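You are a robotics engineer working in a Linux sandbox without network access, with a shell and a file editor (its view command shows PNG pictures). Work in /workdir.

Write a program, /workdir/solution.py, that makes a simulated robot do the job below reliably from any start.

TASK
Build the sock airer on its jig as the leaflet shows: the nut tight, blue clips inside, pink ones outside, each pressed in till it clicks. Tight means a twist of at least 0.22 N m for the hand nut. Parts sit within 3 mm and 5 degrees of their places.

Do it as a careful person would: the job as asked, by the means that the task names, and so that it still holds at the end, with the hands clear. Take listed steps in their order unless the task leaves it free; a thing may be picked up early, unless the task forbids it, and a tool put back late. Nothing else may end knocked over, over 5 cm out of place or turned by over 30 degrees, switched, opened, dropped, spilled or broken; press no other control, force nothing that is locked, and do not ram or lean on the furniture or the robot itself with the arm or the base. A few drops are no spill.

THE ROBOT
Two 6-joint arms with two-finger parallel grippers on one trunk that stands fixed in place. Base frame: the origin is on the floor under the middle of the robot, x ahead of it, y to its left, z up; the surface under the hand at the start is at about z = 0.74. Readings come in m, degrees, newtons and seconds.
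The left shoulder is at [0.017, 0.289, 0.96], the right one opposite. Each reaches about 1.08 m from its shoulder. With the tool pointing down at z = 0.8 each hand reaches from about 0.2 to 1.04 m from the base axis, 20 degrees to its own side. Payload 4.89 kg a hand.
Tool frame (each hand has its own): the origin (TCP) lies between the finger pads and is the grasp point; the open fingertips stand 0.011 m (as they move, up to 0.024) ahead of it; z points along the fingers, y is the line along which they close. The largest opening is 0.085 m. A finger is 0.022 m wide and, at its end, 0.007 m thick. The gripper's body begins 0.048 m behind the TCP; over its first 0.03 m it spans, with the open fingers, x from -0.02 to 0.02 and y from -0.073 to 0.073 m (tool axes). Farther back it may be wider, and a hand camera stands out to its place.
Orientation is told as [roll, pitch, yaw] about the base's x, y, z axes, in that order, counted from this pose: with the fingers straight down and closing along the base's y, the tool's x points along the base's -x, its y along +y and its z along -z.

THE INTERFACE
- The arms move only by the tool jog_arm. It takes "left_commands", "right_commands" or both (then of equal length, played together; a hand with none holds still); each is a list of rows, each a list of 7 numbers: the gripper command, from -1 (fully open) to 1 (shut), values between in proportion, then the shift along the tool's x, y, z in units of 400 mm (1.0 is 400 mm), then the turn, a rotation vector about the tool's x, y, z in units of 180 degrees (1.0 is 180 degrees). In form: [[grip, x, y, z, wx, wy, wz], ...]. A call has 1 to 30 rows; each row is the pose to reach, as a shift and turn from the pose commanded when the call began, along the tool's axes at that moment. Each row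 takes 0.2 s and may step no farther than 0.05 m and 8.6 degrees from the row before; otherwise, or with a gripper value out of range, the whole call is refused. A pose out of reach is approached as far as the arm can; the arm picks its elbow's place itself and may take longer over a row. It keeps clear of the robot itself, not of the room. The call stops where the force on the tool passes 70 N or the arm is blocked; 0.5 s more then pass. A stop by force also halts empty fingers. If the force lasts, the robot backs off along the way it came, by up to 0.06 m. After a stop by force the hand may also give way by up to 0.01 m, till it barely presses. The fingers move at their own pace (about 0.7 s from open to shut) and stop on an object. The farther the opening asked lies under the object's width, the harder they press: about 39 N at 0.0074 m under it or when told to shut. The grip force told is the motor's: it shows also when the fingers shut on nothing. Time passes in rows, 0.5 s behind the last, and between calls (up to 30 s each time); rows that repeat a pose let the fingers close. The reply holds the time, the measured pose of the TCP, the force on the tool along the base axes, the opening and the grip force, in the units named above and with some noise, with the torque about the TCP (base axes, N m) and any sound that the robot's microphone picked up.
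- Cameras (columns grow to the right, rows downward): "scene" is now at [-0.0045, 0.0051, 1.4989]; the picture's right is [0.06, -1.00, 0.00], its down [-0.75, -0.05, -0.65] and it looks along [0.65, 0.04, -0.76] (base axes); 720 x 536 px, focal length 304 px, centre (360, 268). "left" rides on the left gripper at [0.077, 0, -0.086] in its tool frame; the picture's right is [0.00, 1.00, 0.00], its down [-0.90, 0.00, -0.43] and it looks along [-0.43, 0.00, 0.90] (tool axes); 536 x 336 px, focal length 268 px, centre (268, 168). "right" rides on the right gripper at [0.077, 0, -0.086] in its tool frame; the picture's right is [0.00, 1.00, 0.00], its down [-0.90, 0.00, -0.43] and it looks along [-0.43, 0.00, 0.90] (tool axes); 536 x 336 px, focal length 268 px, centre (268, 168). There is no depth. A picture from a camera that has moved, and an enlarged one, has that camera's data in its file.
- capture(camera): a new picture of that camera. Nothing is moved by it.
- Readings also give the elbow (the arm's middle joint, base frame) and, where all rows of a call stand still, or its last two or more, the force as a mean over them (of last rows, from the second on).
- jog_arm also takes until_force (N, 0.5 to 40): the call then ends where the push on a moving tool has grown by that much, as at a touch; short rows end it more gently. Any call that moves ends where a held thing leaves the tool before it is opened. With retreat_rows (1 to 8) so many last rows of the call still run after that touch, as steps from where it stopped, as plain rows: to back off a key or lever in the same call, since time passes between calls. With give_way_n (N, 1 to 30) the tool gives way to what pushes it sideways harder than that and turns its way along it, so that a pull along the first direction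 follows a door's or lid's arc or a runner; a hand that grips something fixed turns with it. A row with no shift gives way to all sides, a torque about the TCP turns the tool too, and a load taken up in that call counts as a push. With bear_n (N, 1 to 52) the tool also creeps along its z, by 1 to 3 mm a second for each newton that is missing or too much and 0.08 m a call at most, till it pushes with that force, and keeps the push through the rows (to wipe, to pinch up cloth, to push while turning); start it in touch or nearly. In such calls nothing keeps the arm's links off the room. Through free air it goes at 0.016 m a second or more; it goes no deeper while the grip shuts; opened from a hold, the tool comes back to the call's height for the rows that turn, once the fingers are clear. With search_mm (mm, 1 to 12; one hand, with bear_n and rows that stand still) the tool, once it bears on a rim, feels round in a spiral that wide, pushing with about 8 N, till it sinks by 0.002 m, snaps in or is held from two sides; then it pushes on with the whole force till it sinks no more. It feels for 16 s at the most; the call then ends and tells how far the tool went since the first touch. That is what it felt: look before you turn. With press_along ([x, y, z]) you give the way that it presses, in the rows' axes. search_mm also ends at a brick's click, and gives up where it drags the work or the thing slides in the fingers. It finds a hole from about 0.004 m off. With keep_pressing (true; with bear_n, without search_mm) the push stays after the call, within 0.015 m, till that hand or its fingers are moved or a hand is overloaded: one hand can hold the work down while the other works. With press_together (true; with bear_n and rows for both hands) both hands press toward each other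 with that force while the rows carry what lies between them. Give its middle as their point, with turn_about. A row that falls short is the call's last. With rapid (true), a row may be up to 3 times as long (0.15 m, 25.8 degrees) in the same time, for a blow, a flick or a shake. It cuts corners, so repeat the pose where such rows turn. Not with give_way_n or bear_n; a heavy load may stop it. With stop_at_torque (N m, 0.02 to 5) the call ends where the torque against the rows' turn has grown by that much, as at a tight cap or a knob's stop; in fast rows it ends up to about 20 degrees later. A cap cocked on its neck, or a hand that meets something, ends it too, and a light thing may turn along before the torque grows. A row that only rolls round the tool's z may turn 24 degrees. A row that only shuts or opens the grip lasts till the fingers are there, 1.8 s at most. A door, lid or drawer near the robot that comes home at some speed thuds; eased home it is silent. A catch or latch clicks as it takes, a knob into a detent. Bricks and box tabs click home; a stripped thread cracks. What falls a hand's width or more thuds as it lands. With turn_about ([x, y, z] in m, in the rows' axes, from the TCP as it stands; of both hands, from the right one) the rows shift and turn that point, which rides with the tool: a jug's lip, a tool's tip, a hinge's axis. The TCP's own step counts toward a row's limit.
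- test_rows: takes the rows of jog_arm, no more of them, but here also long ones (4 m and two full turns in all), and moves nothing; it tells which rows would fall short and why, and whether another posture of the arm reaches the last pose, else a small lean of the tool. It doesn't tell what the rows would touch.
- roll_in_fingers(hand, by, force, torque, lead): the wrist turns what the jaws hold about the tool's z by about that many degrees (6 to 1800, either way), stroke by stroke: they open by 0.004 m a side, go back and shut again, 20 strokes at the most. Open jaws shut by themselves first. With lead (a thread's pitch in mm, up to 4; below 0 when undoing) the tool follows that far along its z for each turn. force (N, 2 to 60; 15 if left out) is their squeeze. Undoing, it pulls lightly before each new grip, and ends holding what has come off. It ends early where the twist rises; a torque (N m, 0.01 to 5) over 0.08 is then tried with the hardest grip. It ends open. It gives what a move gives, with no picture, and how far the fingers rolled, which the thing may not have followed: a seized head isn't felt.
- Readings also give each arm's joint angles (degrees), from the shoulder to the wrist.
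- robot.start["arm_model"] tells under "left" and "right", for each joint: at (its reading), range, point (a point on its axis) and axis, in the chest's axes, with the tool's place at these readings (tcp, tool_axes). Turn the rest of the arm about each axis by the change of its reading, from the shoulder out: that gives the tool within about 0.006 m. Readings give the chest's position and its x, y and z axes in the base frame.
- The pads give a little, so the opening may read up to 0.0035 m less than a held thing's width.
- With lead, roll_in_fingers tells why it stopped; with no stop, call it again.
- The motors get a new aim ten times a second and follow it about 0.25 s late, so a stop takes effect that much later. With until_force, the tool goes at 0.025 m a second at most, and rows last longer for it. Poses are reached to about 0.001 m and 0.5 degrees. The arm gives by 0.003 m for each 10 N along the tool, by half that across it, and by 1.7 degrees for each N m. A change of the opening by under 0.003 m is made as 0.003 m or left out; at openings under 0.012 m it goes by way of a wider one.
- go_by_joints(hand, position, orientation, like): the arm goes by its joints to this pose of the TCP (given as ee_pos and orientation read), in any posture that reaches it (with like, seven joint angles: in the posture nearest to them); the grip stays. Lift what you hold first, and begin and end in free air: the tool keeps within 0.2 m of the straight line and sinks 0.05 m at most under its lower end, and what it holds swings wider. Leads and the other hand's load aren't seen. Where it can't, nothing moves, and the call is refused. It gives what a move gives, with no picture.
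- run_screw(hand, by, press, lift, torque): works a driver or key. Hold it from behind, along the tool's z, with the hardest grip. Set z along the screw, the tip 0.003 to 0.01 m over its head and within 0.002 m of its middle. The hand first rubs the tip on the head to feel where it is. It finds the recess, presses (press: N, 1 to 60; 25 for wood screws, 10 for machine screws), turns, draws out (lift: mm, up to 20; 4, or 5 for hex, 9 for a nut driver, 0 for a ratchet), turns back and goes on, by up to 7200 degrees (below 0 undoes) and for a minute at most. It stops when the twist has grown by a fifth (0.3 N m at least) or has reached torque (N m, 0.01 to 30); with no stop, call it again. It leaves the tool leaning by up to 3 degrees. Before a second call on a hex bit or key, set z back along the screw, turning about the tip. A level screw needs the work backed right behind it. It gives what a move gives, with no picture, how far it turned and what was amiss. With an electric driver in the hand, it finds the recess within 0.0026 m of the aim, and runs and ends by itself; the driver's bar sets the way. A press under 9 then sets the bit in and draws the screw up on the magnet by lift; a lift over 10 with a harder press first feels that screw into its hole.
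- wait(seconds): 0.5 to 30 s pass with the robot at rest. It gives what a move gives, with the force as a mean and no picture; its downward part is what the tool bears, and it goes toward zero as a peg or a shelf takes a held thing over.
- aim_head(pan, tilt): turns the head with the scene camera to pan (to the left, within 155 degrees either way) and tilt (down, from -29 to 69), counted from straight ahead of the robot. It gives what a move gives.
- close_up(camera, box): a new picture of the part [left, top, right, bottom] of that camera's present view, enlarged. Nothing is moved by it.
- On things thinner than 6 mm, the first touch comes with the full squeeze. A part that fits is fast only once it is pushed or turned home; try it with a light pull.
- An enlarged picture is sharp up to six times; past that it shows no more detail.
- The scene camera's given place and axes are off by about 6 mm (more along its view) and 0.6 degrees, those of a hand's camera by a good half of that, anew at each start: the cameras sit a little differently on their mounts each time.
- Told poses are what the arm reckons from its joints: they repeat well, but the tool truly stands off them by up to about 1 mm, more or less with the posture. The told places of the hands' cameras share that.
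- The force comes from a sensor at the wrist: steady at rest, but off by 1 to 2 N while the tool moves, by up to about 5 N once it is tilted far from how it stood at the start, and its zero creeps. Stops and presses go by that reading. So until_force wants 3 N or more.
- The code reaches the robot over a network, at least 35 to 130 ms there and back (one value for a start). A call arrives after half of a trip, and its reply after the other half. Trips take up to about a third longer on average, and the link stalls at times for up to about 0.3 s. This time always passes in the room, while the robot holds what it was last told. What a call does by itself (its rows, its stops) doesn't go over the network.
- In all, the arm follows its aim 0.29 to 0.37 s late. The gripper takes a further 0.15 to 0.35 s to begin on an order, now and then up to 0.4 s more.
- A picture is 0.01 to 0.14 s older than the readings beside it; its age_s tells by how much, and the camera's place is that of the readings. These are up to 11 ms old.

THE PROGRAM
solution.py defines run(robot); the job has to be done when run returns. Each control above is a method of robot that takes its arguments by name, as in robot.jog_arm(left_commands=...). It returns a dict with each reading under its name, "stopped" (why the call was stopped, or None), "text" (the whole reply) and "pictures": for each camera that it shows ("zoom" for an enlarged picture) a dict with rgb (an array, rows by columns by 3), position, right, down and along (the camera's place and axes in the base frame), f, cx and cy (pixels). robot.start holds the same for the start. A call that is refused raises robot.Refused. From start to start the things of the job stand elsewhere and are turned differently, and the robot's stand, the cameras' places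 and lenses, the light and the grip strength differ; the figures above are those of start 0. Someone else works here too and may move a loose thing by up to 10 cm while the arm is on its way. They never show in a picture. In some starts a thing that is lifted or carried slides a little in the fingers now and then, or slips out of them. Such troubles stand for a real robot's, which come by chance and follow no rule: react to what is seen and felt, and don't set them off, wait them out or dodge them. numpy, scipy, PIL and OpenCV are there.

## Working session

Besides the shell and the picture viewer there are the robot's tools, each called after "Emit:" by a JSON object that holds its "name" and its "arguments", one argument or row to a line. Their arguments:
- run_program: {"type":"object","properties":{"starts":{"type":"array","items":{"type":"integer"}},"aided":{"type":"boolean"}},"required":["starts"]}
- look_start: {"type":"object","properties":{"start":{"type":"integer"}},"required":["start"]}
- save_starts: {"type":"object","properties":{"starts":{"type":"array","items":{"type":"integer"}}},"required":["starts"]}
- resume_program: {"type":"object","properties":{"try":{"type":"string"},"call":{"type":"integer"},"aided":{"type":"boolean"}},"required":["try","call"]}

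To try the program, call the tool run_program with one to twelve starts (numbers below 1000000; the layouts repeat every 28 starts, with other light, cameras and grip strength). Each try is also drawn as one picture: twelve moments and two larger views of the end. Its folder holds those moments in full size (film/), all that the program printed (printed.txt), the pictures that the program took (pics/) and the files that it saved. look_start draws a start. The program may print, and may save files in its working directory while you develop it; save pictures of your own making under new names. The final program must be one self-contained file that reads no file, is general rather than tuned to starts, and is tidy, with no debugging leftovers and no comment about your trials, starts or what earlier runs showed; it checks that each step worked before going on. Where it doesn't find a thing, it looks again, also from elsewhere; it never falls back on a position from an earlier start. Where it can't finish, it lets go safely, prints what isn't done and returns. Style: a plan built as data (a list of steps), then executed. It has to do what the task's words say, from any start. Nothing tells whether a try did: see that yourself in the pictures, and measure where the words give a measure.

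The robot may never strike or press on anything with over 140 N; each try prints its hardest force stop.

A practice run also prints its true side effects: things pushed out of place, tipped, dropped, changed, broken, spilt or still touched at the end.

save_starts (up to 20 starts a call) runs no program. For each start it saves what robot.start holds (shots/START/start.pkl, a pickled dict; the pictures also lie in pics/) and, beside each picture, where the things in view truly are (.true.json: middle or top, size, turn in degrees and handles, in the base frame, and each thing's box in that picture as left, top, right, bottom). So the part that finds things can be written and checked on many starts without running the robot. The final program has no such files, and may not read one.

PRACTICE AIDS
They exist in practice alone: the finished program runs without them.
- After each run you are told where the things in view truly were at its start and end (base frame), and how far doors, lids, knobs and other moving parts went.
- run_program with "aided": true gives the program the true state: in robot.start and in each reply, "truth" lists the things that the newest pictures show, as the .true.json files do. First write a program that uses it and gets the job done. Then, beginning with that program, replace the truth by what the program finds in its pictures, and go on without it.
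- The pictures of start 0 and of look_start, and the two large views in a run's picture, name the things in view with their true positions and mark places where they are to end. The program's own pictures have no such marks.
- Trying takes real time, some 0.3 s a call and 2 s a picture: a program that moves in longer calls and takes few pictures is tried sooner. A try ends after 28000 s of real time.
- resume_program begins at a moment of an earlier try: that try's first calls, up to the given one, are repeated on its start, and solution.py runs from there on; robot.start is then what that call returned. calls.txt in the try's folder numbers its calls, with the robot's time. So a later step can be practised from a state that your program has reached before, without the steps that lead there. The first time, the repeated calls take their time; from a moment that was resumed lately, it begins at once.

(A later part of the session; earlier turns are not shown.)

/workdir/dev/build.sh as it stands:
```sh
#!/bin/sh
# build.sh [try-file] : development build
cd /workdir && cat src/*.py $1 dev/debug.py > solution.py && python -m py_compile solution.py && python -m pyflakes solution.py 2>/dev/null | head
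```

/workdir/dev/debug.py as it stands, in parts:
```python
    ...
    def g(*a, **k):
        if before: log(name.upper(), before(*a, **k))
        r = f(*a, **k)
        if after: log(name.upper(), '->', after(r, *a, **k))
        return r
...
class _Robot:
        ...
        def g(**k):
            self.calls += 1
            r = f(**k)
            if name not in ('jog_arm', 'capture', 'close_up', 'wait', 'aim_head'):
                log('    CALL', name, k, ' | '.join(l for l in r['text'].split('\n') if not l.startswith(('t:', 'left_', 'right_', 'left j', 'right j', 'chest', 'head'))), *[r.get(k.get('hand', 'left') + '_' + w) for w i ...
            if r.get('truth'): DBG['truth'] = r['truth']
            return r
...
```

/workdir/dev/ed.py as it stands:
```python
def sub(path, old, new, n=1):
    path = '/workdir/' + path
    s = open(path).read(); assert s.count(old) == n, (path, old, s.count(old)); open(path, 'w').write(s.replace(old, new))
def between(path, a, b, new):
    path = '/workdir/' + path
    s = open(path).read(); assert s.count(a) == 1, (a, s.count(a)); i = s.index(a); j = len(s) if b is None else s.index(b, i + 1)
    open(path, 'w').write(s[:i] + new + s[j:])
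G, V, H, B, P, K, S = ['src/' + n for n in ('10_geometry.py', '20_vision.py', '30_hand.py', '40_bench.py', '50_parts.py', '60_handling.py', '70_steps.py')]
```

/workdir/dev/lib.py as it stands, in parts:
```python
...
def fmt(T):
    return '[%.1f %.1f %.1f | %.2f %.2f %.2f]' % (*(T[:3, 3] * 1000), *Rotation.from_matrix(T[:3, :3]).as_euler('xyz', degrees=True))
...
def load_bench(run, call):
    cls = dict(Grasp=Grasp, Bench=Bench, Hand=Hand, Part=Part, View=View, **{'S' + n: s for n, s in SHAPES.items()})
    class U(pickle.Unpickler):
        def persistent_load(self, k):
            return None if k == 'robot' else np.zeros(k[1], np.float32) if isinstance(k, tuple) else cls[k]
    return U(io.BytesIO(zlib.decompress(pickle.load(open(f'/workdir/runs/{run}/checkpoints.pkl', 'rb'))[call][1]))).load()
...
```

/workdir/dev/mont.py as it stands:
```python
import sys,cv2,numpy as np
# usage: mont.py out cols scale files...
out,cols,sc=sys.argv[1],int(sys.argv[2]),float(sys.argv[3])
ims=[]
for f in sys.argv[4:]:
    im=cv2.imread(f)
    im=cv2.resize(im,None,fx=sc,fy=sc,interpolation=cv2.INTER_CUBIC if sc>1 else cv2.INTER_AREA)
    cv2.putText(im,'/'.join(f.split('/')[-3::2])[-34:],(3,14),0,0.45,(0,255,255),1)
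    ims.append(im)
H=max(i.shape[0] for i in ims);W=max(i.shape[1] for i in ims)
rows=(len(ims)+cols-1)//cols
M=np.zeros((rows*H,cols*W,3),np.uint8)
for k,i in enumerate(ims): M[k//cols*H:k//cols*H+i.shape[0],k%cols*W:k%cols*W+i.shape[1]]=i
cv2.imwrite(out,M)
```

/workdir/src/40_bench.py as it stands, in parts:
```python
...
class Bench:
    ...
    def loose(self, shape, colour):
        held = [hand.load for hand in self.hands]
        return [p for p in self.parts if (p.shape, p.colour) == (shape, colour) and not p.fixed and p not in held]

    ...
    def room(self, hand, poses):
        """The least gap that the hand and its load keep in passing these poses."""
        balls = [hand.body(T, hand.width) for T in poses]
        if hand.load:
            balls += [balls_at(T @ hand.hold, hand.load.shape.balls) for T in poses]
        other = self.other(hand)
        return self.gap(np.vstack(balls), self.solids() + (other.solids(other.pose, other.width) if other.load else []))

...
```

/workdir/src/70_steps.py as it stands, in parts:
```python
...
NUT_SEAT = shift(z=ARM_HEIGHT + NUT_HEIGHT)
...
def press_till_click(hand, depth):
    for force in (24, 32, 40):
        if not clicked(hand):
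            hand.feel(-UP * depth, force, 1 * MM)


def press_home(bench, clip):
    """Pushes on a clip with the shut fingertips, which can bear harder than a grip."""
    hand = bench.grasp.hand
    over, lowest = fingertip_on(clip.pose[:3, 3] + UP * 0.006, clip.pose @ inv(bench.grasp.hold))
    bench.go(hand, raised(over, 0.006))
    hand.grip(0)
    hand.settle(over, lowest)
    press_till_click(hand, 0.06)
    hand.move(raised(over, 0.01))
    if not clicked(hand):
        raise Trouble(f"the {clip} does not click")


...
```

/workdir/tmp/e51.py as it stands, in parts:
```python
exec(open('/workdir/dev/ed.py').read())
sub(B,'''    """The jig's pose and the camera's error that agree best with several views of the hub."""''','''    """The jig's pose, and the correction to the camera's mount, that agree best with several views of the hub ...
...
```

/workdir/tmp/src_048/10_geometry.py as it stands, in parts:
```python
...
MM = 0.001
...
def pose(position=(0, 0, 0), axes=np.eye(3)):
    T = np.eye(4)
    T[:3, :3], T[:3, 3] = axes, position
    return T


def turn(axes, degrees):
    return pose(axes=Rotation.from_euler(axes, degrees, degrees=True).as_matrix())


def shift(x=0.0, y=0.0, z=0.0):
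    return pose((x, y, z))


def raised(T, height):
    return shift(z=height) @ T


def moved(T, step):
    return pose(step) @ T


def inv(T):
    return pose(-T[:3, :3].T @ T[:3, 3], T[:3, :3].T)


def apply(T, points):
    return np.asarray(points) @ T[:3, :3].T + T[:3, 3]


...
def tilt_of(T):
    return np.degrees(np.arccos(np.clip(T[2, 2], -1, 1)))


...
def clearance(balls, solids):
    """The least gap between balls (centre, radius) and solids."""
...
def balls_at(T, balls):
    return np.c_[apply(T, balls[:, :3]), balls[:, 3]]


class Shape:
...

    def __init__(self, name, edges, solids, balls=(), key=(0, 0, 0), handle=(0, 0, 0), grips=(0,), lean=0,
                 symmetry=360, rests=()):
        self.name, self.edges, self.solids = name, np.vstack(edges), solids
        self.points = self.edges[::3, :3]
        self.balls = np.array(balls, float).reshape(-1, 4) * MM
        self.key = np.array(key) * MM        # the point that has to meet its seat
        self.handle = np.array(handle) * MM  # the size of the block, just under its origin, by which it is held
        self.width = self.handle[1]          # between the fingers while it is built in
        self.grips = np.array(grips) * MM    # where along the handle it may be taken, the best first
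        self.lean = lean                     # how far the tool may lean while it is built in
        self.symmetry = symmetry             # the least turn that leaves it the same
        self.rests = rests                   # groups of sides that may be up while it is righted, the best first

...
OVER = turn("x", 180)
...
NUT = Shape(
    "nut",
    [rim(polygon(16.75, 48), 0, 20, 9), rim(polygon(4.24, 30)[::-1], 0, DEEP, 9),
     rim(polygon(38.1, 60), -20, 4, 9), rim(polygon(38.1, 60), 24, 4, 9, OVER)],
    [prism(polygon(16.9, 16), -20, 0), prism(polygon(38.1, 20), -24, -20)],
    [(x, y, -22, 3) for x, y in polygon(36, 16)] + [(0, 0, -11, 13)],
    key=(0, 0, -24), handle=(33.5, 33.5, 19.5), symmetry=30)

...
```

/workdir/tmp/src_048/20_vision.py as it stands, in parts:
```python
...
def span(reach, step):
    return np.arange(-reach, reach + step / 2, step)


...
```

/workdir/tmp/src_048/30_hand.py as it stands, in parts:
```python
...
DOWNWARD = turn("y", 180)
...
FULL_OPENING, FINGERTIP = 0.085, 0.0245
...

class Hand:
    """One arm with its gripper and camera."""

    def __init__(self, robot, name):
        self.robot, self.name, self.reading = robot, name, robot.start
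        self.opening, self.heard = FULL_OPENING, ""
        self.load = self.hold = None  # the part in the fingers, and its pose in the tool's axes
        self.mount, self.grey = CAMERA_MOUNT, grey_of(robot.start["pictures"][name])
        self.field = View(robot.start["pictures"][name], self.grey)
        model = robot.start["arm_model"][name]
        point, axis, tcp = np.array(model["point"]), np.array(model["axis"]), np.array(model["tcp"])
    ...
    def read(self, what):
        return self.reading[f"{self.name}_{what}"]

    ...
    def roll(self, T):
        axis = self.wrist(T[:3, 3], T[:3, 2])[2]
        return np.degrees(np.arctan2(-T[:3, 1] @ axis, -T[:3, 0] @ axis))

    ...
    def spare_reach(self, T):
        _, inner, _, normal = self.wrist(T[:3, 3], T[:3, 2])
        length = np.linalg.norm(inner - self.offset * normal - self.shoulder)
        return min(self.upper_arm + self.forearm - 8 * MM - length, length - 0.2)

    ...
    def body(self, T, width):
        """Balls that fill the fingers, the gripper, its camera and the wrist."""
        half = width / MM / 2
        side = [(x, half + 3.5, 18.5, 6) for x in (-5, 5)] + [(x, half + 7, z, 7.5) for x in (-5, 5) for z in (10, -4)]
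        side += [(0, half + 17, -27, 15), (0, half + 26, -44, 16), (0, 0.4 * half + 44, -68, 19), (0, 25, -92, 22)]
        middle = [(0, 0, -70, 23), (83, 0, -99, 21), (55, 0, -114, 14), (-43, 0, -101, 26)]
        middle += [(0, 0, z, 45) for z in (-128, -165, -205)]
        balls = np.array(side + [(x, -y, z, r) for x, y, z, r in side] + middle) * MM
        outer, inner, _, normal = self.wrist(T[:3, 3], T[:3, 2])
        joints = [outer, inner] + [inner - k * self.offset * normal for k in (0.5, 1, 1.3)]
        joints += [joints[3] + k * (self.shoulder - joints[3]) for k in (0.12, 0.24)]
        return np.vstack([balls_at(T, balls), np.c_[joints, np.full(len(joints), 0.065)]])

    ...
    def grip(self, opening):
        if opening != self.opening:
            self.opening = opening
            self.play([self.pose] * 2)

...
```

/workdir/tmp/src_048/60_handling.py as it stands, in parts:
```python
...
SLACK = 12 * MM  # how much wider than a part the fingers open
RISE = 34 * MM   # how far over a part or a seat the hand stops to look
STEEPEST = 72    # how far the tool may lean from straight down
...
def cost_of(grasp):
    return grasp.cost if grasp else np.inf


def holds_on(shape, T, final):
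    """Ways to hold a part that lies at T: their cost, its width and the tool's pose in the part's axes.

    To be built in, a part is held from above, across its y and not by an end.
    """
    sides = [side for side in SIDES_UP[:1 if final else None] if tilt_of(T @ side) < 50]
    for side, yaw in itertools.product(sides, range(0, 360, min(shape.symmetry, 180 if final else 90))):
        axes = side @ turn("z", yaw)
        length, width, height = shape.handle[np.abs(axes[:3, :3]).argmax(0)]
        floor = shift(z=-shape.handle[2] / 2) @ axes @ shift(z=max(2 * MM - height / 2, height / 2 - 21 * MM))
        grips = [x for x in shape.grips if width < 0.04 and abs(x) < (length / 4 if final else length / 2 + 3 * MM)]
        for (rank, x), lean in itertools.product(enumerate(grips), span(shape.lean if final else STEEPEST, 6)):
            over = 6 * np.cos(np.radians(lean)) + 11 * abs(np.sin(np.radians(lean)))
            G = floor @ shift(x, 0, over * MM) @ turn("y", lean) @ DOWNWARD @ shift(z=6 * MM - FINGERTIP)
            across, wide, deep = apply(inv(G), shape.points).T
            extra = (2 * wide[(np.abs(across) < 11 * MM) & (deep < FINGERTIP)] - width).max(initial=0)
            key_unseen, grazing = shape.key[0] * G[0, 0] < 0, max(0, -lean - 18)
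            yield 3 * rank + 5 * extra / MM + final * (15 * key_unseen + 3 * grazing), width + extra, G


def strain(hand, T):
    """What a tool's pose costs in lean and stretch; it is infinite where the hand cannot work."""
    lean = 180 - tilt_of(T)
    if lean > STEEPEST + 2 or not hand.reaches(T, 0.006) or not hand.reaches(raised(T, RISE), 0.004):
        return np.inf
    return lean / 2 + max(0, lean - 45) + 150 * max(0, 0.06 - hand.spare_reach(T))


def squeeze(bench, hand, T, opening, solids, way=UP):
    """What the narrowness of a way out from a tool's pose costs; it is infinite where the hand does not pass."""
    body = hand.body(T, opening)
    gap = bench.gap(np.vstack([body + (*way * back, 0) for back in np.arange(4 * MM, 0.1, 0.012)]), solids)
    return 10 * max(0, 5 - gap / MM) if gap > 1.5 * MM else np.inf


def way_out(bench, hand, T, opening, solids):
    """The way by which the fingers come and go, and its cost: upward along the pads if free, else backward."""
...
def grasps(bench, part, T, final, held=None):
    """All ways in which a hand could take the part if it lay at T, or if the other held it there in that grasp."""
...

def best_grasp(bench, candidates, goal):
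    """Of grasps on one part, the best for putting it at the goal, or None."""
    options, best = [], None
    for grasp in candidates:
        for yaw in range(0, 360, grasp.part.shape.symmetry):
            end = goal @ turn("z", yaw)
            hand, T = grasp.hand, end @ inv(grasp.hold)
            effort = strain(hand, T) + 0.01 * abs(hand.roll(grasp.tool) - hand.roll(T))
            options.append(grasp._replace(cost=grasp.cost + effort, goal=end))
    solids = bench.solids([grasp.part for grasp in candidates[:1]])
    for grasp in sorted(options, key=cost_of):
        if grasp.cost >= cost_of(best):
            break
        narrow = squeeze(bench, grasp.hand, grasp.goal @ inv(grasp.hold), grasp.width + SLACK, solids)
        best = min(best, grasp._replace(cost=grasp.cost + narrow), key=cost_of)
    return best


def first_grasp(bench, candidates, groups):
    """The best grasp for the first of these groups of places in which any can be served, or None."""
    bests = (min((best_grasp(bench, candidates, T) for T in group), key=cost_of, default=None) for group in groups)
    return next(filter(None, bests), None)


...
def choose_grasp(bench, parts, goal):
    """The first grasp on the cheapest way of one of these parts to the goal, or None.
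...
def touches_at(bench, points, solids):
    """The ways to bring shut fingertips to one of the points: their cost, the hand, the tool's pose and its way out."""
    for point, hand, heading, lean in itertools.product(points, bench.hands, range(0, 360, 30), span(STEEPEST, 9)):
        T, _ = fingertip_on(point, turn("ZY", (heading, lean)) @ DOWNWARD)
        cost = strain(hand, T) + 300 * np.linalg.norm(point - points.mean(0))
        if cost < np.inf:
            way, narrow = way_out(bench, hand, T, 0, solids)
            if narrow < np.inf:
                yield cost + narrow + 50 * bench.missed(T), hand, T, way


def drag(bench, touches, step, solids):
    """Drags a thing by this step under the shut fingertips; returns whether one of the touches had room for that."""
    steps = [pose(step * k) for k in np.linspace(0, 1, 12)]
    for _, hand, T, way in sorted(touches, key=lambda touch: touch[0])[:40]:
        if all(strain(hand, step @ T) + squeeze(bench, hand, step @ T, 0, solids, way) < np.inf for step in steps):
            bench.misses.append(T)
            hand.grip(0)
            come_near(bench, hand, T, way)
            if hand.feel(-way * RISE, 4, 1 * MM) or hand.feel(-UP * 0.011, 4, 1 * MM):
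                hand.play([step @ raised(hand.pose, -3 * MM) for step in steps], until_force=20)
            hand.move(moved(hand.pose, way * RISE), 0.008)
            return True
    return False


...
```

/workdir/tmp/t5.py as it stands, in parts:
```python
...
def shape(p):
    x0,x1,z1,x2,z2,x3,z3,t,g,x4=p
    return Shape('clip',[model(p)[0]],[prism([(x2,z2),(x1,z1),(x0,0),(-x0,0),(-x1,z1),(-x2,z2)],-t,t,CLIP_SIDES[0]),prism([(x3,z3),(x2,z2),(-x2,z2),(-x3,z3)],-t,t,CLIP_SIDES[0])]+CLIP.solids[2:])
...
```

View /workdir/tmp/a.png

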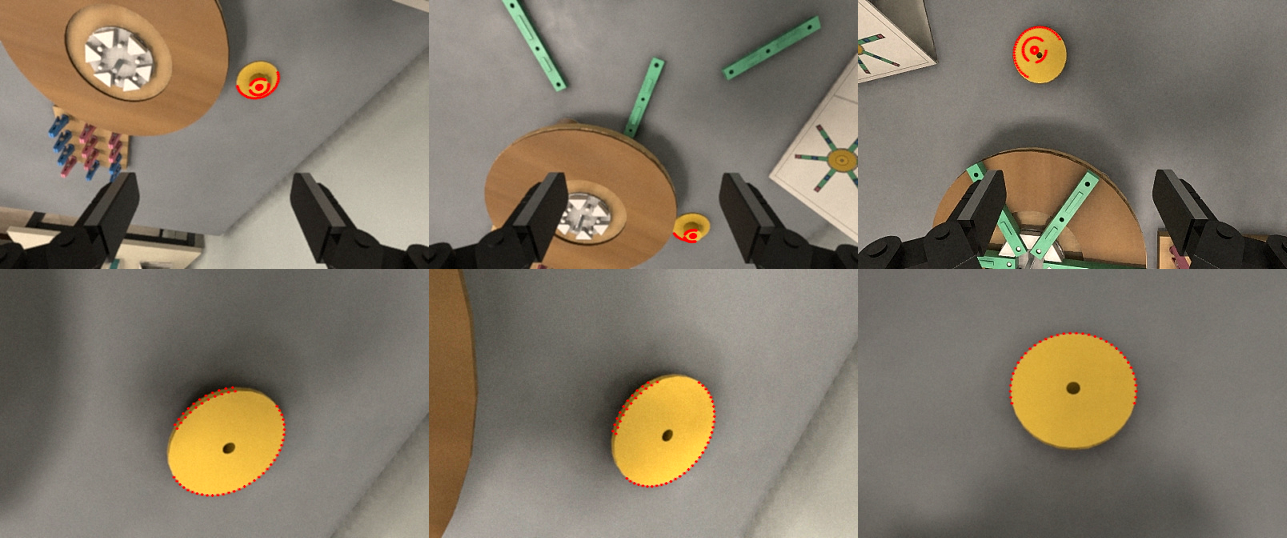

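```bash
cd /workdir
cat > tmp/t65.py <<'EOF'
import os; os.environ['OMP_NUM_THREADS']='1'; os.environ['OPENBLAS_NUM_THREADS']='1'
exec(open('/workdir/dev/lib.py').read())
import sys
run=sys.argv[1]; ck=pickle.load(open(f'/workdir/runs/{run}/checkpoints.pkl','rb')); b=load_bench(run,min(k for k,v in ck.items() if v[0]=='start the nut')); p=b.loose(NUT,'yellow')[0]
solids=b.solids([p]); z=p.pose[2,3]; print(run,b.jig.pose[:2,3],p.pose[:2,3])
def ok(T,lifts,yaws):
    for yaw in yaws:
      for (cost,width,G),h in itertools.product(holds_on(NUT,T,False),b.hands):
        if width>.04: continue
        for lift in lifts:
            X=raised(T@turn('z',yaw)@G,lift*MM)
            if strain(h,X)<np.inf and way_out(b,h,X,width+SLACK,solids)[1]<np.inf: return True
    return False
for x in np.arange(1.12,0.89,-0.02):
    row=''
    for y in np.arange(0.2,-0.17,-0.02):
        T=pose((x,y,z))@turn('z',10)
        if np.linalg.norm(T[:2,3]-b.jig.pose[:2,3])<0.15 or clearance(balls_at(T,NUT.balls),solids)<0: row+='  '; continue
        row+=' '+('.' if ok(T,(0,),(0,)) else 'l' if ok(T,(4,8),(0,)) else 'y' if ok(T,(0,4,8),(10,20)) else '#')
    print('%.2f'%x,row,flush=True)
EOF
(timeout 560 python tmp/t65.py 048_start96 > tmp/o0.txt 2>&1 &) ; timeout 560 python tmp/t65.py 048_start91 > tmp/o1.txt 2>&1; sleep 10; cat tmp/o0.txt tmp/o1.txt
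```

```text
048_start96 [0.775 0.   ] [0.995 0.003]
1.12          # # # # # # # # # # # # # # #
1.10          # # # # # # # # # # # # # # #
1.08          # # # # # # # # # # # # y . .
1.06          l . . y # # # # # # . . . . .
1.04          . . . . . y # y . . . . . . .
1.02          . . . . . . . . . . . . . . .
1.00          . . . . . l y . . . . . . . .
0.98  . . . . . . . . . l y y l . . . . . .
0.96  . . . . . . . . l l y y y . . . . . .
0.94  . . . . . . . y # # # # # l . . . . .
048_start91 [ 0.826 -0.049] [1.017 0.086]
1.12              # # # # # # # # # # # # #
1.10                # # # # # # # # # # # #
1.08                # # # # # # # # # # y l
1.06                y # # # # # # # l . . .
1.04            . . . . # # # # # # # y . .
1.02  . . . . . . . . y # # # # # # # . . .
1.00  . . . . . . . y y # # # # # # # y . .
0.98  . . . . . . . . . # # # # # # # # y .
0.96  . . . . . . . .                     y
0.94  . . . . . .                          
0.92  . . . . . .                          
0.90  . . . . . .                          
```

```bash
cd /workdir && sed -n 157,168p runs/048_start96/calls.txt | cut -c1-150; cat dev/resume.sh; cat dev/try_on.py; cat > solution.py <<'EOF'
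import numpy as np
def run(robot):
    robot.capture(camera='right')
    for k in range(3):
        r=robot.jog_arm(right_commands=[[1,0.011*.59/.4,0,-0.011*.81/.4,0,0,0]]*2)
        print(r['right_ee_pos'],r['right_ft_force'],[l for l in r['text'].split('\n') if 'heard' in l])
        robot.capture(camera='right')
EOF
```

```text
157 355.8 s close_up
158 381.6 s jog_arm
159 386.8 s jog_arm
160 393.8 s jog_arm
161 395.9 s jog_arm
162 402.6 s jog_arm
163 404.5 s jog_arm
164 407.7 s jog_arm
165 409.5 s jog_arm
166 411.3 s jog_arm
167 413.3 s jog_arm
168 413.4 s capture
#!/bin/sh
# resume.sh run call try-file
cd /workdir && dev/build.sh $3 && python - <<EOF
import pickle,base64
c=pickle.load(open('runs/$1/checkpoints.pkl','rb'))[$2]
open('solution.py','a').write('\nCKPT_CALL=$2\nCKPT_LABEL=%r\nCKPT=%r\n'%(c[0],base64.b64encode(c[1])))
print(c[0])
EOF


def run(robot):
    bench = restore(robot); bench.board_dragged = getattr(bench, 'board_dragged', False)
    first = [s[0] for s in PLAN].index(CKPT_LABEL)
    for step in PLAN[first:first + STEPS]:
        for _ in range(4):
            if attempt(bench, *step): break
            attempt(bench, "free the hands", recover)
        else: return
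STEPS = 2
```

Emit:
{"name": "resume_program", "arguments": {
  "try": "048_start96",
  "call": 164
}}

```text
start 96: the program ran to its end; ended at 412 s after 7 calls; force stops 0; side effects: sa nut is still touched; picture: runs/049_start96/film.png
truly, at the start (base frame, m): airer arm middle [0.612, 0.179, 0.747], turned 143.0 degrees; airer arm middle [0.78, 0.449, 0.747], turned -33.0 degrees; airer arm middle [0.625, 0.273, 0.747], turned 22.0 degrees; airer arm middle [0.653, 0.36, 0.747], turned 168.0 degrees; airer arm middle [0.884, 0.334, 0.747], turned 62.0 degrees; airer arm middle [0.772, 0.186, 0.747], turned -81.0 degrees; sock clip middle [0.776, -0.335, 0.778], turned 3.0 degrees; sock clip middle [0.724, -0.338, 0.778], turned 3.0 degrees; sock clip middle [0.669, -0.294, 0.778], turned 3.0 degrees; sock clip middle [0.773, -0.289, 0.778], turned 3.0 degrees; sock clip middle [0.664, -0.203, 0.778], turned 3.0 degrees; sock clip middle [0.667, -0.248, 0.778], turned 3.0 degrees; sock clip middle [0.716, -0.2, 0.778], turned 3.0 degrees; sock clip middle [0.721, -0.292, 0.778], turned 3.0 degrees; sock clip middle [0.771, -0.243, 0.778], turned 3.0 degrees; sock clip middle [0.719, -0.246, 0.778], turned 3.0 degrees
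truly, at the end (base frame, m): airer arm middle [0.775, 0.081, 0.825], turned 90.0 degrees; airer arm middle [0.846, -0.04, 0.825], turned -30.0 degrees; airer arm middle [0.705, 0.041, 0.825], turned 150.0 degrees; airer arm middle [0.705, -0.041, 0.825], turned -150.0 degrees; airer arm middle [0.774, -0.081, 0.825], turned -91.0 degrees; airer arm middle [0.845, 0.041, 0.825], turned 30.0 degrees; sock clip middle [0.768, -0.197, 0.778], turned 3.0 degrees; hand nut middle [1.002, -0.041, 0.783], turned -132.0 degrees; airer hub middle [0.775, 0.0, 0.793], turned -90.0 degrees; clip board middle [0.72, -0.269, 0.747], turned -87.0 degrees
[0.9969, -0.0421, 0.7977] [1.1, -1.3, -0.4] []
[0.9966, -0.0423, 0.8084] [1.1, -1.5, -0.6] []
[0.9968, -0.0423, 0.8192] [0.8, -1.3, -0.2] []
```

```bash
cd /workdir && ls runs/049_start96/pics/*.png | tail -5; python dev/mont.py tmp/a.png 2 1 $(ls runs/049_start96/pics/*right.png | tail -4)
```

```text
runs/049_start96/pics/201_right.png
runs/049_start96/pics/203_right.png
runs/049_start96/pics/205_right.png
runs/049_start96/pics/207_right.png
```

View /workdir/tmp/a.png

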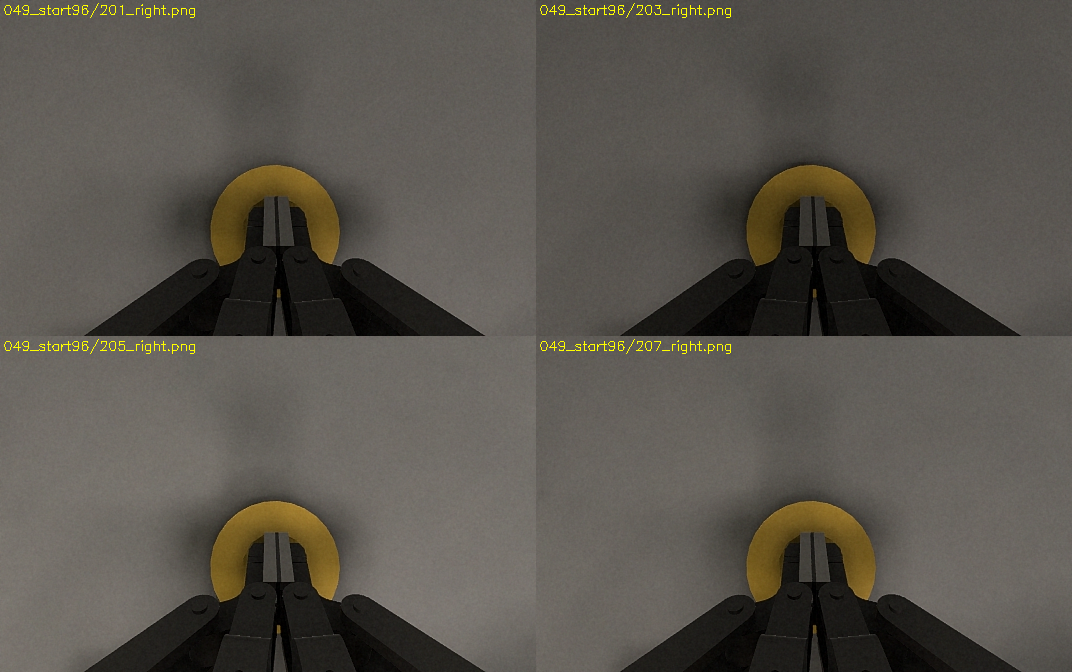

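```bash
cd /workdir; cat > tmp/e52.py <<'EOF'
exec(open('/workdir/dev/ed.py').read())
sub(G,'''grips=(0,), lean=0,
                 symmetry=360, rests=()):''','''grips=(0,), lifts=(0,),
                 lean=0, symmetry=360, rests=()):''')
sub(G,'''        self.lean = lean ''','''        self.lifts = np.array(lifts) * MM    # how much nearer to its top it may be taken, only to be carried
        self.lean = lean ''')
sub(G,'''    key=(0, 0, -24), handle=(33.5, 33.5, 19.5), symmetry=30)''','''    key=(0, 0, -24), handle=(33.5, 33.5, 19.5), lifts=(0, 4, 8), symmetry=10,
    rests=([turn("y", 40)], [turn("y", 55)], [turn("y", 68)]))  # from its rim it tips on to its flange''')
between(K,'''        for (rank, x), lean in itertools.product(enumerate(grips)''','''def strain(''','''        leans, lifts = (span(shape.lean, 6), [0]) if final else (span(STEEPEST, 6), shape.lifts)
        for (rank, x), lean, lift in itertools.product(enumerate(grips), leans, lifts):
            over = 6 * np.cos(np.radians(lean)) + 11 * abs(np.sin(np.radians(lean)))
            G = floor @ shift(x, 0, over * MM + lift) @ turn("y", lean) @ DOWNWARD @ shift(z=6 * MM - FINGERTIP)
            across, wide, deep = apply(inv(G), shape.points).T
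            extra = (2 * wide[(np.abs(across) < 11 * MM) & (deep < FINGERTIP)] - width).max(initial=0)
            key_unseen, grazing = shape.key[0] * G[0, 0] < 0, max(0, -lean - 18)
            cost = 3 * rank + (3 * lift + 5 * extra) / MM + final * (15 * key_unseen + 3 * grazing)
            yield cost, width + extra, G @ shift(z=drawn_back(width + extra) - drawn_back(width))


''')
between(K,'def best_grasp(','def first_grasp(','''def best_grasp(bench, candidates, goal):
    """Of grasps on one part, the best for putting it at the goal, or None."""
    best, solids = None, bench.solids([grasp.part for grasp in candidates[:1]])
    for grasp in sorted(candidates, key=cost_of):
        if grasp.cost >= cost_of(best):
            break
        for yaw in range(0, 360, grasp.part.shape.symmetry):
            end = goal @ turn("z", yaw)
            hand, T = grasp.hand, end @ inv(grasp.hold)
            cost = grasp.cost + strain(hand, T) + 0.01 * abs(hand.roll(grasp.tool) - hand.roll(T))
            if cost < cost_of(best):
                cost += squeeze(bench, hand, T, grasp.width + SLACK, solids)
                best = min(best, grasp._replace(cost=cost, goal=end), key=cost_of)
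    return best


''')
sub(H,'''

class Hand:''','''

def drawn_back(width):
    """How far the fingertips draw back as they open to this width."""
    return 13 * MM * (width / FULL_OPENING) ** 3


class Hand:''')
sub(H,'''        half = width / MM / 2
        tip = 25.5 - 13 * (half / 42.5) ** 3
''','''        half, tip = width / MM / 2, (FINGERTIP - drawn_back(width)) / MM + 1
''')
sub(K,'''RISE = 34 * MM ''','''AJAR = 3 * MM    # the opening for dragging: shut fingertips would pinch what they touch
RISE = 34 * MM ''')
sub(K,'''"""The ways to bring shut fingertips to one''','''"""The ways to bring the fingertips to one''')
sub(K,'''way_out(bench, hand, T, 0, solids)''','''way_out(bench, hand, T, AJAR, solids)''')
sub(K,'''step @ T, 0, solids, way)''','''step @ T, AJAR, solids, way)''')
sub(K,'''under the shut fingertips; returns''','''under the fingertips; returns''')
sub(K,'''            hand.grip(0)
            come_near''','''            hand.grip(AJAR)
            come_near''')
sub(S,'''    press_till_click(hand, 0.06)
''','''    press_till_click(hand, 0.06)
    hand.grip(SLACK)
''')
EOF
python tmp/e52.py; cat > tmp/t66.py <<'EOF'
import os; os.environ['OMP_NUM_THREADS']='1'; os.environ['OPENBLAS_NUM_THREADS']='1'
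exec(open('/workdir/dev/lib.py').read())
import time
for run in ('048_start96','048_start91','048_start86','048_start93','039_start97','039_start99','048_start90'):
    ck=pickle.load(open(f'/workdir/runs/{run}/checkpoints.pkl','rb')); b=load_bench(run,min(k for k,v in ck.items() if v[0]=='start the nut')); p=b.loose(NUT,'yellow')[0]
    t=time.time(); g=choose_grasp(b,[p],b.jig.pose@NUT_SEAT); print(run,'%.0fs'%(time.time()-t),g and ('%.0f'%g.cost,g.hand.name,fmt(g.tool@DOWNWARD),fmt(g.goal)))
for xy in ((.5,.2),(.75,.15),(.8,-.1)):
    p.pose=pose((*xy,b.table))@OVER; p.fallen=True
    t=time.time(); g=choose_grasp(b,[p],b.jig.pose@NUT_SEAT); print('over','%.0fs'%(time.time()-t),g and ('%.0f'%g.cost,g.hand.name,fmt(g.tool@DOWNWARD),fmt(g.goal),tilt_of(g.goal),tilt_of(g.goal@inv(g.hold)),apply(g.hold,(0,0,-.022))*1000))
EOF
timeout 570 python tmp/t66.py
```

```text
(no output)
```

```bash
cd /workdir && grep -n "TROUBLE" runs/048_start91/log.txt | sed -n 6,8p; n=$(grep -n "no free way" runs/048_start91/log.txt | head -1 | cut -d: -f1); sed -n $((n-7)),$((n+9))p runs/048_start91/log.txt | grep -v "fit \|TRUTH"| cut -c1-260; echo; n=$(grep -n "no free way" runs/048_start93/log.txt | head -1 | cut -d: -f1); sed -n $((n-12)),$((n+16))p runs/048_start93/log.txt | grep -v "fit \|TRUTH"| cut -c1-260; sed -n '/    def gap/,/    def viewpoint/p' src/40_bench.py
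```

```text
915:TROUBLE practice drop
939:TROUBLE the right hand has no free way
943:TROUBLE the right hand has no free way
CHOOSE_GRASP -> cost 171 right pink clip at [776.4 -167.7 746.1 | 90.68 -1.85 -143.69] tool [802.5 -202.3 764.4 | -3.62 59.27 -56.80] hold [6.4 -0.0 46.6 | -150.00 0.00 90.00] rolls -31 150 spare 0.014 0.204 STAGED [640.0 160.0 745.8 | 90.00 0.00 90.00] WAY [ 
    t1516.4 r 2  [0.7272, -0.2149, 0.9057] [-8.0, -28.9, 33.2] F [-0.3, 0.0, -1.0] w 0.0319 0.0 
TROUBLE the right hand has no free way
CHOOSE_GRASP -> cost 171 right pink clip at [776.4 -167.7 746.1 | 90.68 -1.85 -143.69] tool [802.5 -202.3 764.4 | -3.62 59.27 -56.80] hold [6.4 -0.0 46.6 | -150.00 0.00 90.00] rolls -31 150 spare 0.014 0.204 STAGED [640.0 160.0 745.8 | 90.00 0.00 90.00] WAY [ 
TROUBLE the right hand has no free way
CHOOSE_GRASP -> cost 171 right pink clip at [776.4 -167.7 746.1 | 90.68 -1.85 -143.69] tool [802.5 -202.3 764.4 | -3.62 59.27 -56.80] hold [6.4 -0.0 46.6 | -150.00 0.00 90.00] rolls -31 150 spare 0.014 0.204 STAGED [640.0 160.0 745.8 | 90.00 0.00 90.00] WAY [ 
TROUBLE the right hand has no free way

GAUGE_CLIP [-22.1 -0.5 8.7 | 35.95 0.11 90.08] key [14.87 -0.39 59.73]
    t2006.2 l 16  [0.836, -0.0735, 0.9092] [-0.1, -35.7, -104.8] F [-1.7, -0.5, -1.2] w 0.0156 33.3 
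    t2011.8 l 30 {'until_force': 4} [0.836, -0.0737, 0.8738] [-0.1, -35.7, -104.8] F [-1.7, 0.3, -0.3] w 0.0156 32.6 stopped in row 24 (left hand): touch
    t2013.5 l 5  [0.8366, -0.074, 0.9074] [-0.1, -35.6, -104.8] F [-1.8, -0.3, -1.4] w 0.0156 32.7 
GAUGE_CLIP -> [-18.7 -0.9 6.7 | 25.67 1.76 90.71] key [ 8.62  1.22 63.41] err(tool) [ 20.58 -56.68  19.6 ] tilt true 0 est 10.1 foot err -28.8
TROUBLE the left hand has no free way
PUT_ASIDE pink clip
LOOKOUT -> [0. 0. 0.]
    t2020.8 l 15  [0.7101, -0.2588, 0.8425] [-2.1, -26.0, -104.1] F [-2.2, 0.1, -1.4] w 0.0156 33.0 
CLIP_UNMOVED -> False [-17.4 -0.9 6.9 | 25.90 1.81 90.80] key [10.06  1.25 63.54]
GAUGE_CLIP [-17.4 -0.9 6.9 | 25.90 1.81 90.80] key [10.06  1.25 63.54]
    t2023.9 l 11  [0.7255, -0.0778, 0.9138] [-2.2, -25.6, -103.8] F [-1.3, -0.4, -0.7] w 0.0156 32.0 
    t2029.6 l 30 {'until_force': 4} [0.7251, -0.0783, 0.877] [-2.2, -25.6, -103.8] F [-1.7, 0.2, -0.2] w 0.0156 33.2 stopped in row 25 (left hand): touch
    t2031.3 l 5  [0.7252, -0.0783, 0.9104] [-2.2, -25.6, -103.9] F [-1.8, -0.2, -1.1] w 0.0156 32.9 
    def gap(self, balls, solids):
        return min(clearance(balls, solids), (balls[:, 2] - balls[:, 3]).min() - self.table)

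    def room(self, hand, poses):
        """The least gap that the hand and its load keep in passing these poses."""
        balls = [hand.body(T, hand.width) for T in poses]
        if hand.load:
            balls += [balls_at(T @ hand.hold, hand.load.shape.balls) for T in poses]
        other = self.other(hand)
        return self.gap(np.vstack(balls), self.solids() + (other.solids(other.pose, other.width) if other.load else []))

    def way(self, hand, goal):
        """A free path to the goal: straight if possible, else out from under any rim and over the things between."""
        start = hand.pose
        tightest = self.room(hand, [start, goal]) - 1.5 * MM
        narrow = np.clip(tightest, -3 * MM, 1 * MM)

        def above(T, height, inward=0):
            T = raised(T, max(0.0, self.table + height - T[2, 3]))
            step = unit((hand.shoulder - T[:3, 3]) * (1, 1, 0)) * 0.005
            return next((P for P in (pose(step * k) @ T for k in range(inward, 60)) if hand.spare_reach(P) > 0), T)

        def free(a, b, wanted):
            path = [a] + hand.line(a, b, 0.012)
            between = [T for T in path if min(apart(T, start)[0], apart(T, goal)[0]) > 0.025]
            return (min(map(hand.spare_reach, path)) > -4 * MM and self.room(hand, path) >= min(wanted, tightest)
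                    and (not between or self.room(hand, between) >= wanted))

        if free(start, goal, 0.006 if apart(start, goal)[0] < 0.12 else FREE):
            stops = [start, goal]
        else:
            asides = [start] + [shift(*step) @ start for radius in (0.02, 0.05, 0.09) for step in polygon(radius, 12)]
            out = next((T for wanted, T in itertools.product((0.008, narrow), asides)
                        if free(start, T, min(wanted, tightest)) and free(T, above(T, 0.14), wanted)), start)
            for wanted, inward, height in itertools.product((FREE, 0.006), (0, 30), np.arange(0.1, 0.4, 0.04)):
                stops = [start, out, above(out, height), above(out, height, inward),
                         above(goal, height, inward), above(goal, height), goal]
                if all(free(stops[k], stops[k + 1], narrow if k in (1, 5) else wanted) for k in (2, 4, 3, 1, 5)):
                    break
            else:
                raise NoWay(f"the {hand.name} hand has no free way")
        legs = [(a, b) for a, b in zip(stops, stops[1:]) if not np.allclose(a, b)]
        return [T for a, b in legs for T in hand.line(a, b, 0.03 if hand.load else 0.04) + [b]] or [goal]

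    def go(self, hand, goal):
        """Takes a hand to a pose in free air, with the other one out of the way unless it holds something."""
        if not self.other(hand).load:
            self.park(self.other(hand))
        hand.follow(self.way(hand, goal))

    def park(self, hand):
        if hand.pose[2, 2] > -0.5:  # a level tool has to be turned down before it comes near its shoulder
            hand.follow(self.way(hand, hand.posed((hand.pose + hand.rest)[:3, 3] / 2, -UP, 0)))
        if apart(hand.pose, hand.rest)[0] > 0.02:
            hand.follow(self.way(hand, hand.rest))

    def viewpoint(self, hand, points, distance, roll=None, pointing=-UP):
```

```bash
cd /workdir && (timeout 500 python -u tmp/t66.py > tmp/o0.txt 2>&1 &); cat > tmp/t67.py <<'EOF'
import os; os.environ['OMP_NUM_THREADS']='1'; os.environ['OPENBLAS_NUM_THREADS']='1'
exec(open('/workdir/dev/lib.py').read())
run='048_start91'; ck=pickle.load(open(f'/workdir/runs/{run}/checkpoints.pkl','rb')); b=load_bench(run,max(ck)); print(max(ck))
p=[p for p in b.parts if p.fallen and not p.fixed][0]
for g in sorted(grasps(b,p,p.pose,False),key=cost_of):
    T=moved(g.tool,g.way*.09); h=g.hand
    print('%.0f'%g.cost,h.name,fmt(g.tool@DOWNWARD),g.way,[round(1000*b.room(h,[raised(T,z)])) for z in np.arange(0,.12,.015)],[round(1000*h.spare_reach(raised(T,z))) for z in np.arange(0,.3,.05)])
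EOF
python tmp/t67.py; n=$(grep -n "met something" runs/048_start93/log.txt | head -1 | cut -d: -f1); sed -n $((n-42)),$((n+1))p runs/048_start93/log.txt | grep -v "fit \|TRUTH"| cut -c1-200; sleep 120; cat tmp/o0.txt
```

```text
631
    t1988.2 l 12 {'until_force': 5} [0.5984, 0.0524, 0.7652] [-17.5, 53.4, 75.2] F [-1.9, -0.3, -1.2] w 0.0256 0.1 stopped in row 12 (left hand): touch
    t1989.1 l 1  [0.5973, 0.0524, 0.7665] [-17.7, 53.3, 75.1] F [-0.9, -0.2, -2.0] w 0.0256 0.0 
    t1990.6 l 2  [0.5974, 0.0524, 0.767] [-17.7, 53.3, 75.1] F [-0.7, -0.2, 0.8] w 0.016 33.1 
    t1992.1 l 4 {'until_force': 15} [0.5948, 0.0527, 0.7819] [-17.7, 53.3, 75.1] F [-1.3, 0.0, -2.8] w 0.016 33.2 
PICK -> [-21.5 0.0 9.5 | 36.00 -0.00 90.00] key [15.5  -0.   60.44]
LOOKOUT -> [0. 0. 0.]
    t2002.0 l 41  [0.6992, -0.3003, 0.8389] [0.0, -36.0, -104.8] F [-2.0, 0.5, -0.9] w 0.0156 33.2 
CLIP_UNMOVED -> False [-22.1 -0.5 8.7 | 35.95 0.11 90.08] key [14.87 -0.39 59.73]
GAUGE_CLIP [-22.1 -0.5 8.7 | 35.95 0.11 90.08] key [14.87 -0.39 59.73]
    t2006.2 l 16  [0.836, -0.0735, 0.9092] [-0.1, -35.7, -104.8] F [-1.7, -0.5, -1.2] w 0.0156 33.3 
    t2011.8 l 30 {'until_force': 4} [0.836, -0.0737, 0.8738] [-0.1, -35.7, -104.8] F [-1.7, 0.3, -0.3] w 0.0156 32.6 stopped in row 24 (left hand): touch
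    t2013.5 l 5  [0.8366, -0.074, 0.9074] [-0.1, -35.6, -104.8] F [-1.8, -0.3, -1.4] w 0.0156 32.7 
GAUGE_CLIP -> [-18.7 -0.9 6.7 | 25.67 1.76 90.71] key [ 8.62  1.22 63.41] err(tool) [ 20.58 -56.68  19.6 ] tilt true 0 est 10.1 foot err -28.8
TROUBLE the left hand has no free way
PUT_ASIDE pink clip
LOOKOUT -> [0. 0. 0.]
    t2020.8 l 15  [0.7101, -0.2588, 0.8425] [-2.1, -26.0, -104.1] F [-2.2, 0.1, -1.4] w 0.0156 33.0 
CLIP_UNMOVED -> False [-17.4 -0.9 6.9 | 25.90 1.81 90.80] key [10.06  1.25 63.54]
GAUGE_CLIP [-17.4 -0.9 6.9 | 25.90 1.81 90.80] key [10.06  1.25 63.54]
    t2023.9 l 11  [0.7255, -0.0778, 0.9138] [-2.2, -25.6, -103.8] F [-1.3, -0.4, -0.7] w 0.0156 32.0 
    t2029.6 l 30 {'until_force': 4} [0.7251, -0.0783, 0.877] [-2.2, -25.6, -103.8] F [-1.7, 0.2, -0.2] w 0.0156 33.2 stopped in row 25 (left hand): touch
    t2031.3 l 5  [0.7252, -0.0783, 0.9104] [-2.2, -25.6, -103.9] F [-1.8, -0.2, -1.1] w 0.0156 32.9 
GAUGE_CLIP -> [-26.1 -1.0 13.2 | 46.10 1.61 91.66] key [19.27  1.5  56.9 ] err(tool) [ 58.45 -24.96   2.07] tilt true 0 est 20.4 foot err -28.7
    t2035.4 l 13  [0.7132, -0.251, 0.8346] [-3.3, -46.3, -102.5] F [-2.0, 0.0, -1.3] w 0.0156 32.1 
TROUBLE the left hand has met something
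    t2045.6 l 26  [0.572, 0.0992, 0.796] [-2.8, -31.4, -104.2] F [-4.1, 0.9, 34.2] w 0.0164 32.5 
048_start96 18s ('129', 'right', '[986.8 -1.9 780.7 | 0.00 30.00 -150.00]', '[600.0 200.0 763.5 | 0.00 0.00 40.00]')
048_start91 23s ('83', 'left', '[1008.5 90.6 773.0 | -0.00 -30.00 -28.75]', '[640.0 120.0 763.8 | 0.00 0.00 80.00]')
048_start86 14s ('79', 'left', '[1006.1 58.1 772.2 | 0.00 30.00 136.85]', '[600.0 240.0 763.0 | 0.00 0.00 30.00]')
048_start93 26s ('66', 'left', '[974.4 134.2 772.5 | -0.00 -12.00 -21.30]', '[560.0 160.0 763.7 | 0.00 0.00 70.00]')
039_start97 39s ('50', 'left', '[869.9 6.5 770.7 | -0.00 -6.00 -30.00]', '[520.0 280.0 762.7 | 0.00 0.00 100.00]')
```

```bash
cd /workdir && pkill -f t66.py; n=$(grep -n "t2035.4" runs/048_start93/log.txt | head -1 | cut -d: -f1); sed -n $((n)),$((n+75))p runs/048_start93/log.txt | grep -v "  fit \|TRUTH"| cut -c1-220 | head -24; grep -h "GAUGE_CLIP ->" runs/048_*/log.txt | sed 's/err(tool).*//' | cut -c14-; grep -h "CLIP_UNMOVED" runs/048_*/log.txt | awk '{print $3}' | sort | uniq -c
```

```text
    t2035.4 l 13  [0.7132, -0.251, 0.8346] [-3.3, -46.3, -102.5] F [-2.0, 0.0, -1.3] w 0.0156 32.1 
TROUBLE the left hand has met something
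    t2045.6 l 26  [0.572, 0.0992, 0.796] [-2.8, -31.4, -104.2] F [-4.1, 0.9, 34.2] w 0.0164 32.5 
    t2046.7 l 2  [0.5759, 0.1042, 0.7751] [-3.5, -31.2, -104.1] F [-9.1, 11.6, 38.6] w 0.0208 32.7 
TROUBLE the left hand has met something
PUT_ASIDE pink clip
    t2052.9 l 20  [0.5594, 0.1656, 0.7938] [0.4, 44.9, -87.4] F [-0.8, -1.2, -1.0] w 0.0208 33.4 
TROUBLE the left hand did not get where it was sent
    t2054.1 l 2  [0.5603, 0.1701, 0.8077] [0.4, 44.9, -87.4] F [-0.3, -1.1, -1.5] w 0.0208 32.6 
    t2058.3 l 30 {'until_force': 4} [0.5602, 0.1697, 0.7716] [0.4, 44.9, -87.4] F [-0.9, -0.7, -0.7] w 0.0208 32.6 stopped in row 18 (left hand): touch
    t2059.8 l 2  [0.5602, 0.1698, 0.7716] [0.4, 44.9, -87.4] F [-0.8, -1.0, -0.6] w 0.0332 0.2 
    t2061.4 l 5  [0.5604, 0.1699, 0.8052] [0.4, 44.8, -87.4] F [-0.9, -0.5, -1.3] w 0.0332 0.1 
CHECKPOINT 792 fit pink clip 6
    t2065.2 l 8  [0.5608, 0.1552, 0.9804] [0.2, 0.2, -63.8] F [-1.5, -0.2, -0.8] w 0.0332 0.0 
    t2066.9 l 2  [0.5609, 0.1552, 0.9803] [0.2, 0.2, -63.8] F [-1.5, -0.3, -0.6] w 0.0848 0.0 
TAKE_STOCK -> pc0 bc0 yn0 ga0 wb1
TAKE_STOCK -> pc0 bc0 yn0 ga0 wb1
EXAMINE pink [560.79 177.33 747.7 ]
    t2068.9 l 3  [0.5699, 0.1616, 0.9173] [-0.1, -0.1, -61.8] F [-1.8, -0.5, -0.2] w 0.0848 0.1 
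    t2071.3 l 6  [0.4705, 0.1604, 0.892] [31.7, -15.7, -65.8] F [-0.3, -0.9, -1.1] w 0.0848 0.2 
    t2074.1 l 8  [0.5768, 0.0723, 0.8813] [31.4, 16.6, -25.2] F [-0.8, -0.8, -0.7] w 0.0848 0.0 
    t2077.9 l 13  [0.6724, 0.1775, 0.8768] [-0.1, 34.9, 0.2] F [-2.6, -0.3, -1.1] w 0.0848 0.0 
    t2080.7 l 8  [0.5787, 0.2778, 0.8844] [-34.5, 5.9, 8.8] F [-1.6, 0.0, -1.6] w 0.0848 0.1 
CARVE -> 400
 [5.0 -0.1 4.3 | 0.04 3.65 179.99] key [ 0.99 -0.06 67.14] 
 [-2.0 0.1 5.9 | 0.21 -0.84 -179.97] key [-1.04  0.35 68.88] 
 [0.3 -0.2 4.4 | -0.09 0.62 179.90] key [-0.34 -0.26 67.4 ] 
 [-6.2 -0.1 13.9 | 0.00 2.62 -180.00] key [-9.11 -0.12 76.8 ] 
 [-0.9 0.0 4.4 | 0.03 -0.05 179.94] key [-0.88  0.04 67.42] 
 [-2.9 0.1 6.4 | 0.27 11.16 -0.05] key [ 9.28 -0.26 68.17] 
 [0.3 0.0 2.6 | 0.03 0.17 0.05] key [ 0.5  -0.01 65.61] 
 [0.1 -0.0 4.5 | 0.02 0.34 179.97] key [-0.29 -0.   67.52] 
 [0.3 0.0 3.3 | 0.10 -0.20 -0.02] key [ 0.1 -0.1 66.3] 
 [-2.3 0.1 7.6 | -0.08 -6.96 179.99] key [ 5.34  0.02 70.09] 
 [-0.2 -0.0 4.2 | 0.12 0.75 -179.98] key [-1.07  0.13 67.22] 
 [-18.9 -0.9 4.1 | 40.22 1.30 91.67] key [21.75  1.36 52.18] 
 [3.2 -0.1 11.8 | -0.08 -25.01 0.11] key [-23.47  -0.05  68.89] 
 [-3.2 0.2 9.6 | 0.04 -19.38 179.94] key [17.68  0.21 69.  ] 
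 [3.7 0.1 10.6 | -0.16 23.94 179.90] key [-21.83  -0.05  68.14] 
 [-0.1 0.1 3.9 | -0.20 -0.64 179.95] key [ 0.65 -0.1  66.92] 
 [-1.8 0.1 5.0 | -0.13 -6.67 -179.99] key [ 5.55 -0.07 67.61] 
 [-1.8 0.1 5.1 | -0.04 -0.43 179.95] key [-1.36  0.03 68.15] 
 [-1.0 0.1 8.0 | -0.03 -5.94 -179.98] key [ 5.5   0.09 70.71] 
 [-2.4 0.0 5.1 | 0.29 -6.06 180.00] key [ 4.23  0.34 67.75] 
 [-2.3 -0.0 5.1 | 0.40 -5.91 179.98] key [ 4.18  0.38 67.75] 
 [-18.7 -0.9 6.7 | 25.67 1.76 90.71] key [ 8.62  1.22 63.41] 
 [-26.1 -1.0 13.2 | 46.10 1.61 91.66] key [19.27  1.5  56.9 ] 
 [-1.9 0.3 7.5 | 0.05 -1.03 179.97] key [-0.74  0.36 70.54] 
 [-0.2 0.2 4.3 | 0.08 0.41 180.00] key [-0.69  0.25 67.33] 
 [1.3 0.1 5.9 | -0.01 -3.83 -0.03] key [-2.91  0.08 68.73] 
 [1.5 0.1 5.7 | 0.03 -3.95 -0.07] key [-2.87  0.07 68.57] 
 [-0.1 -0.1 3.9 | 0.13 0.20 -179.85] key [-0.33  0.06 66.89] 
      6 False
     49 True
```

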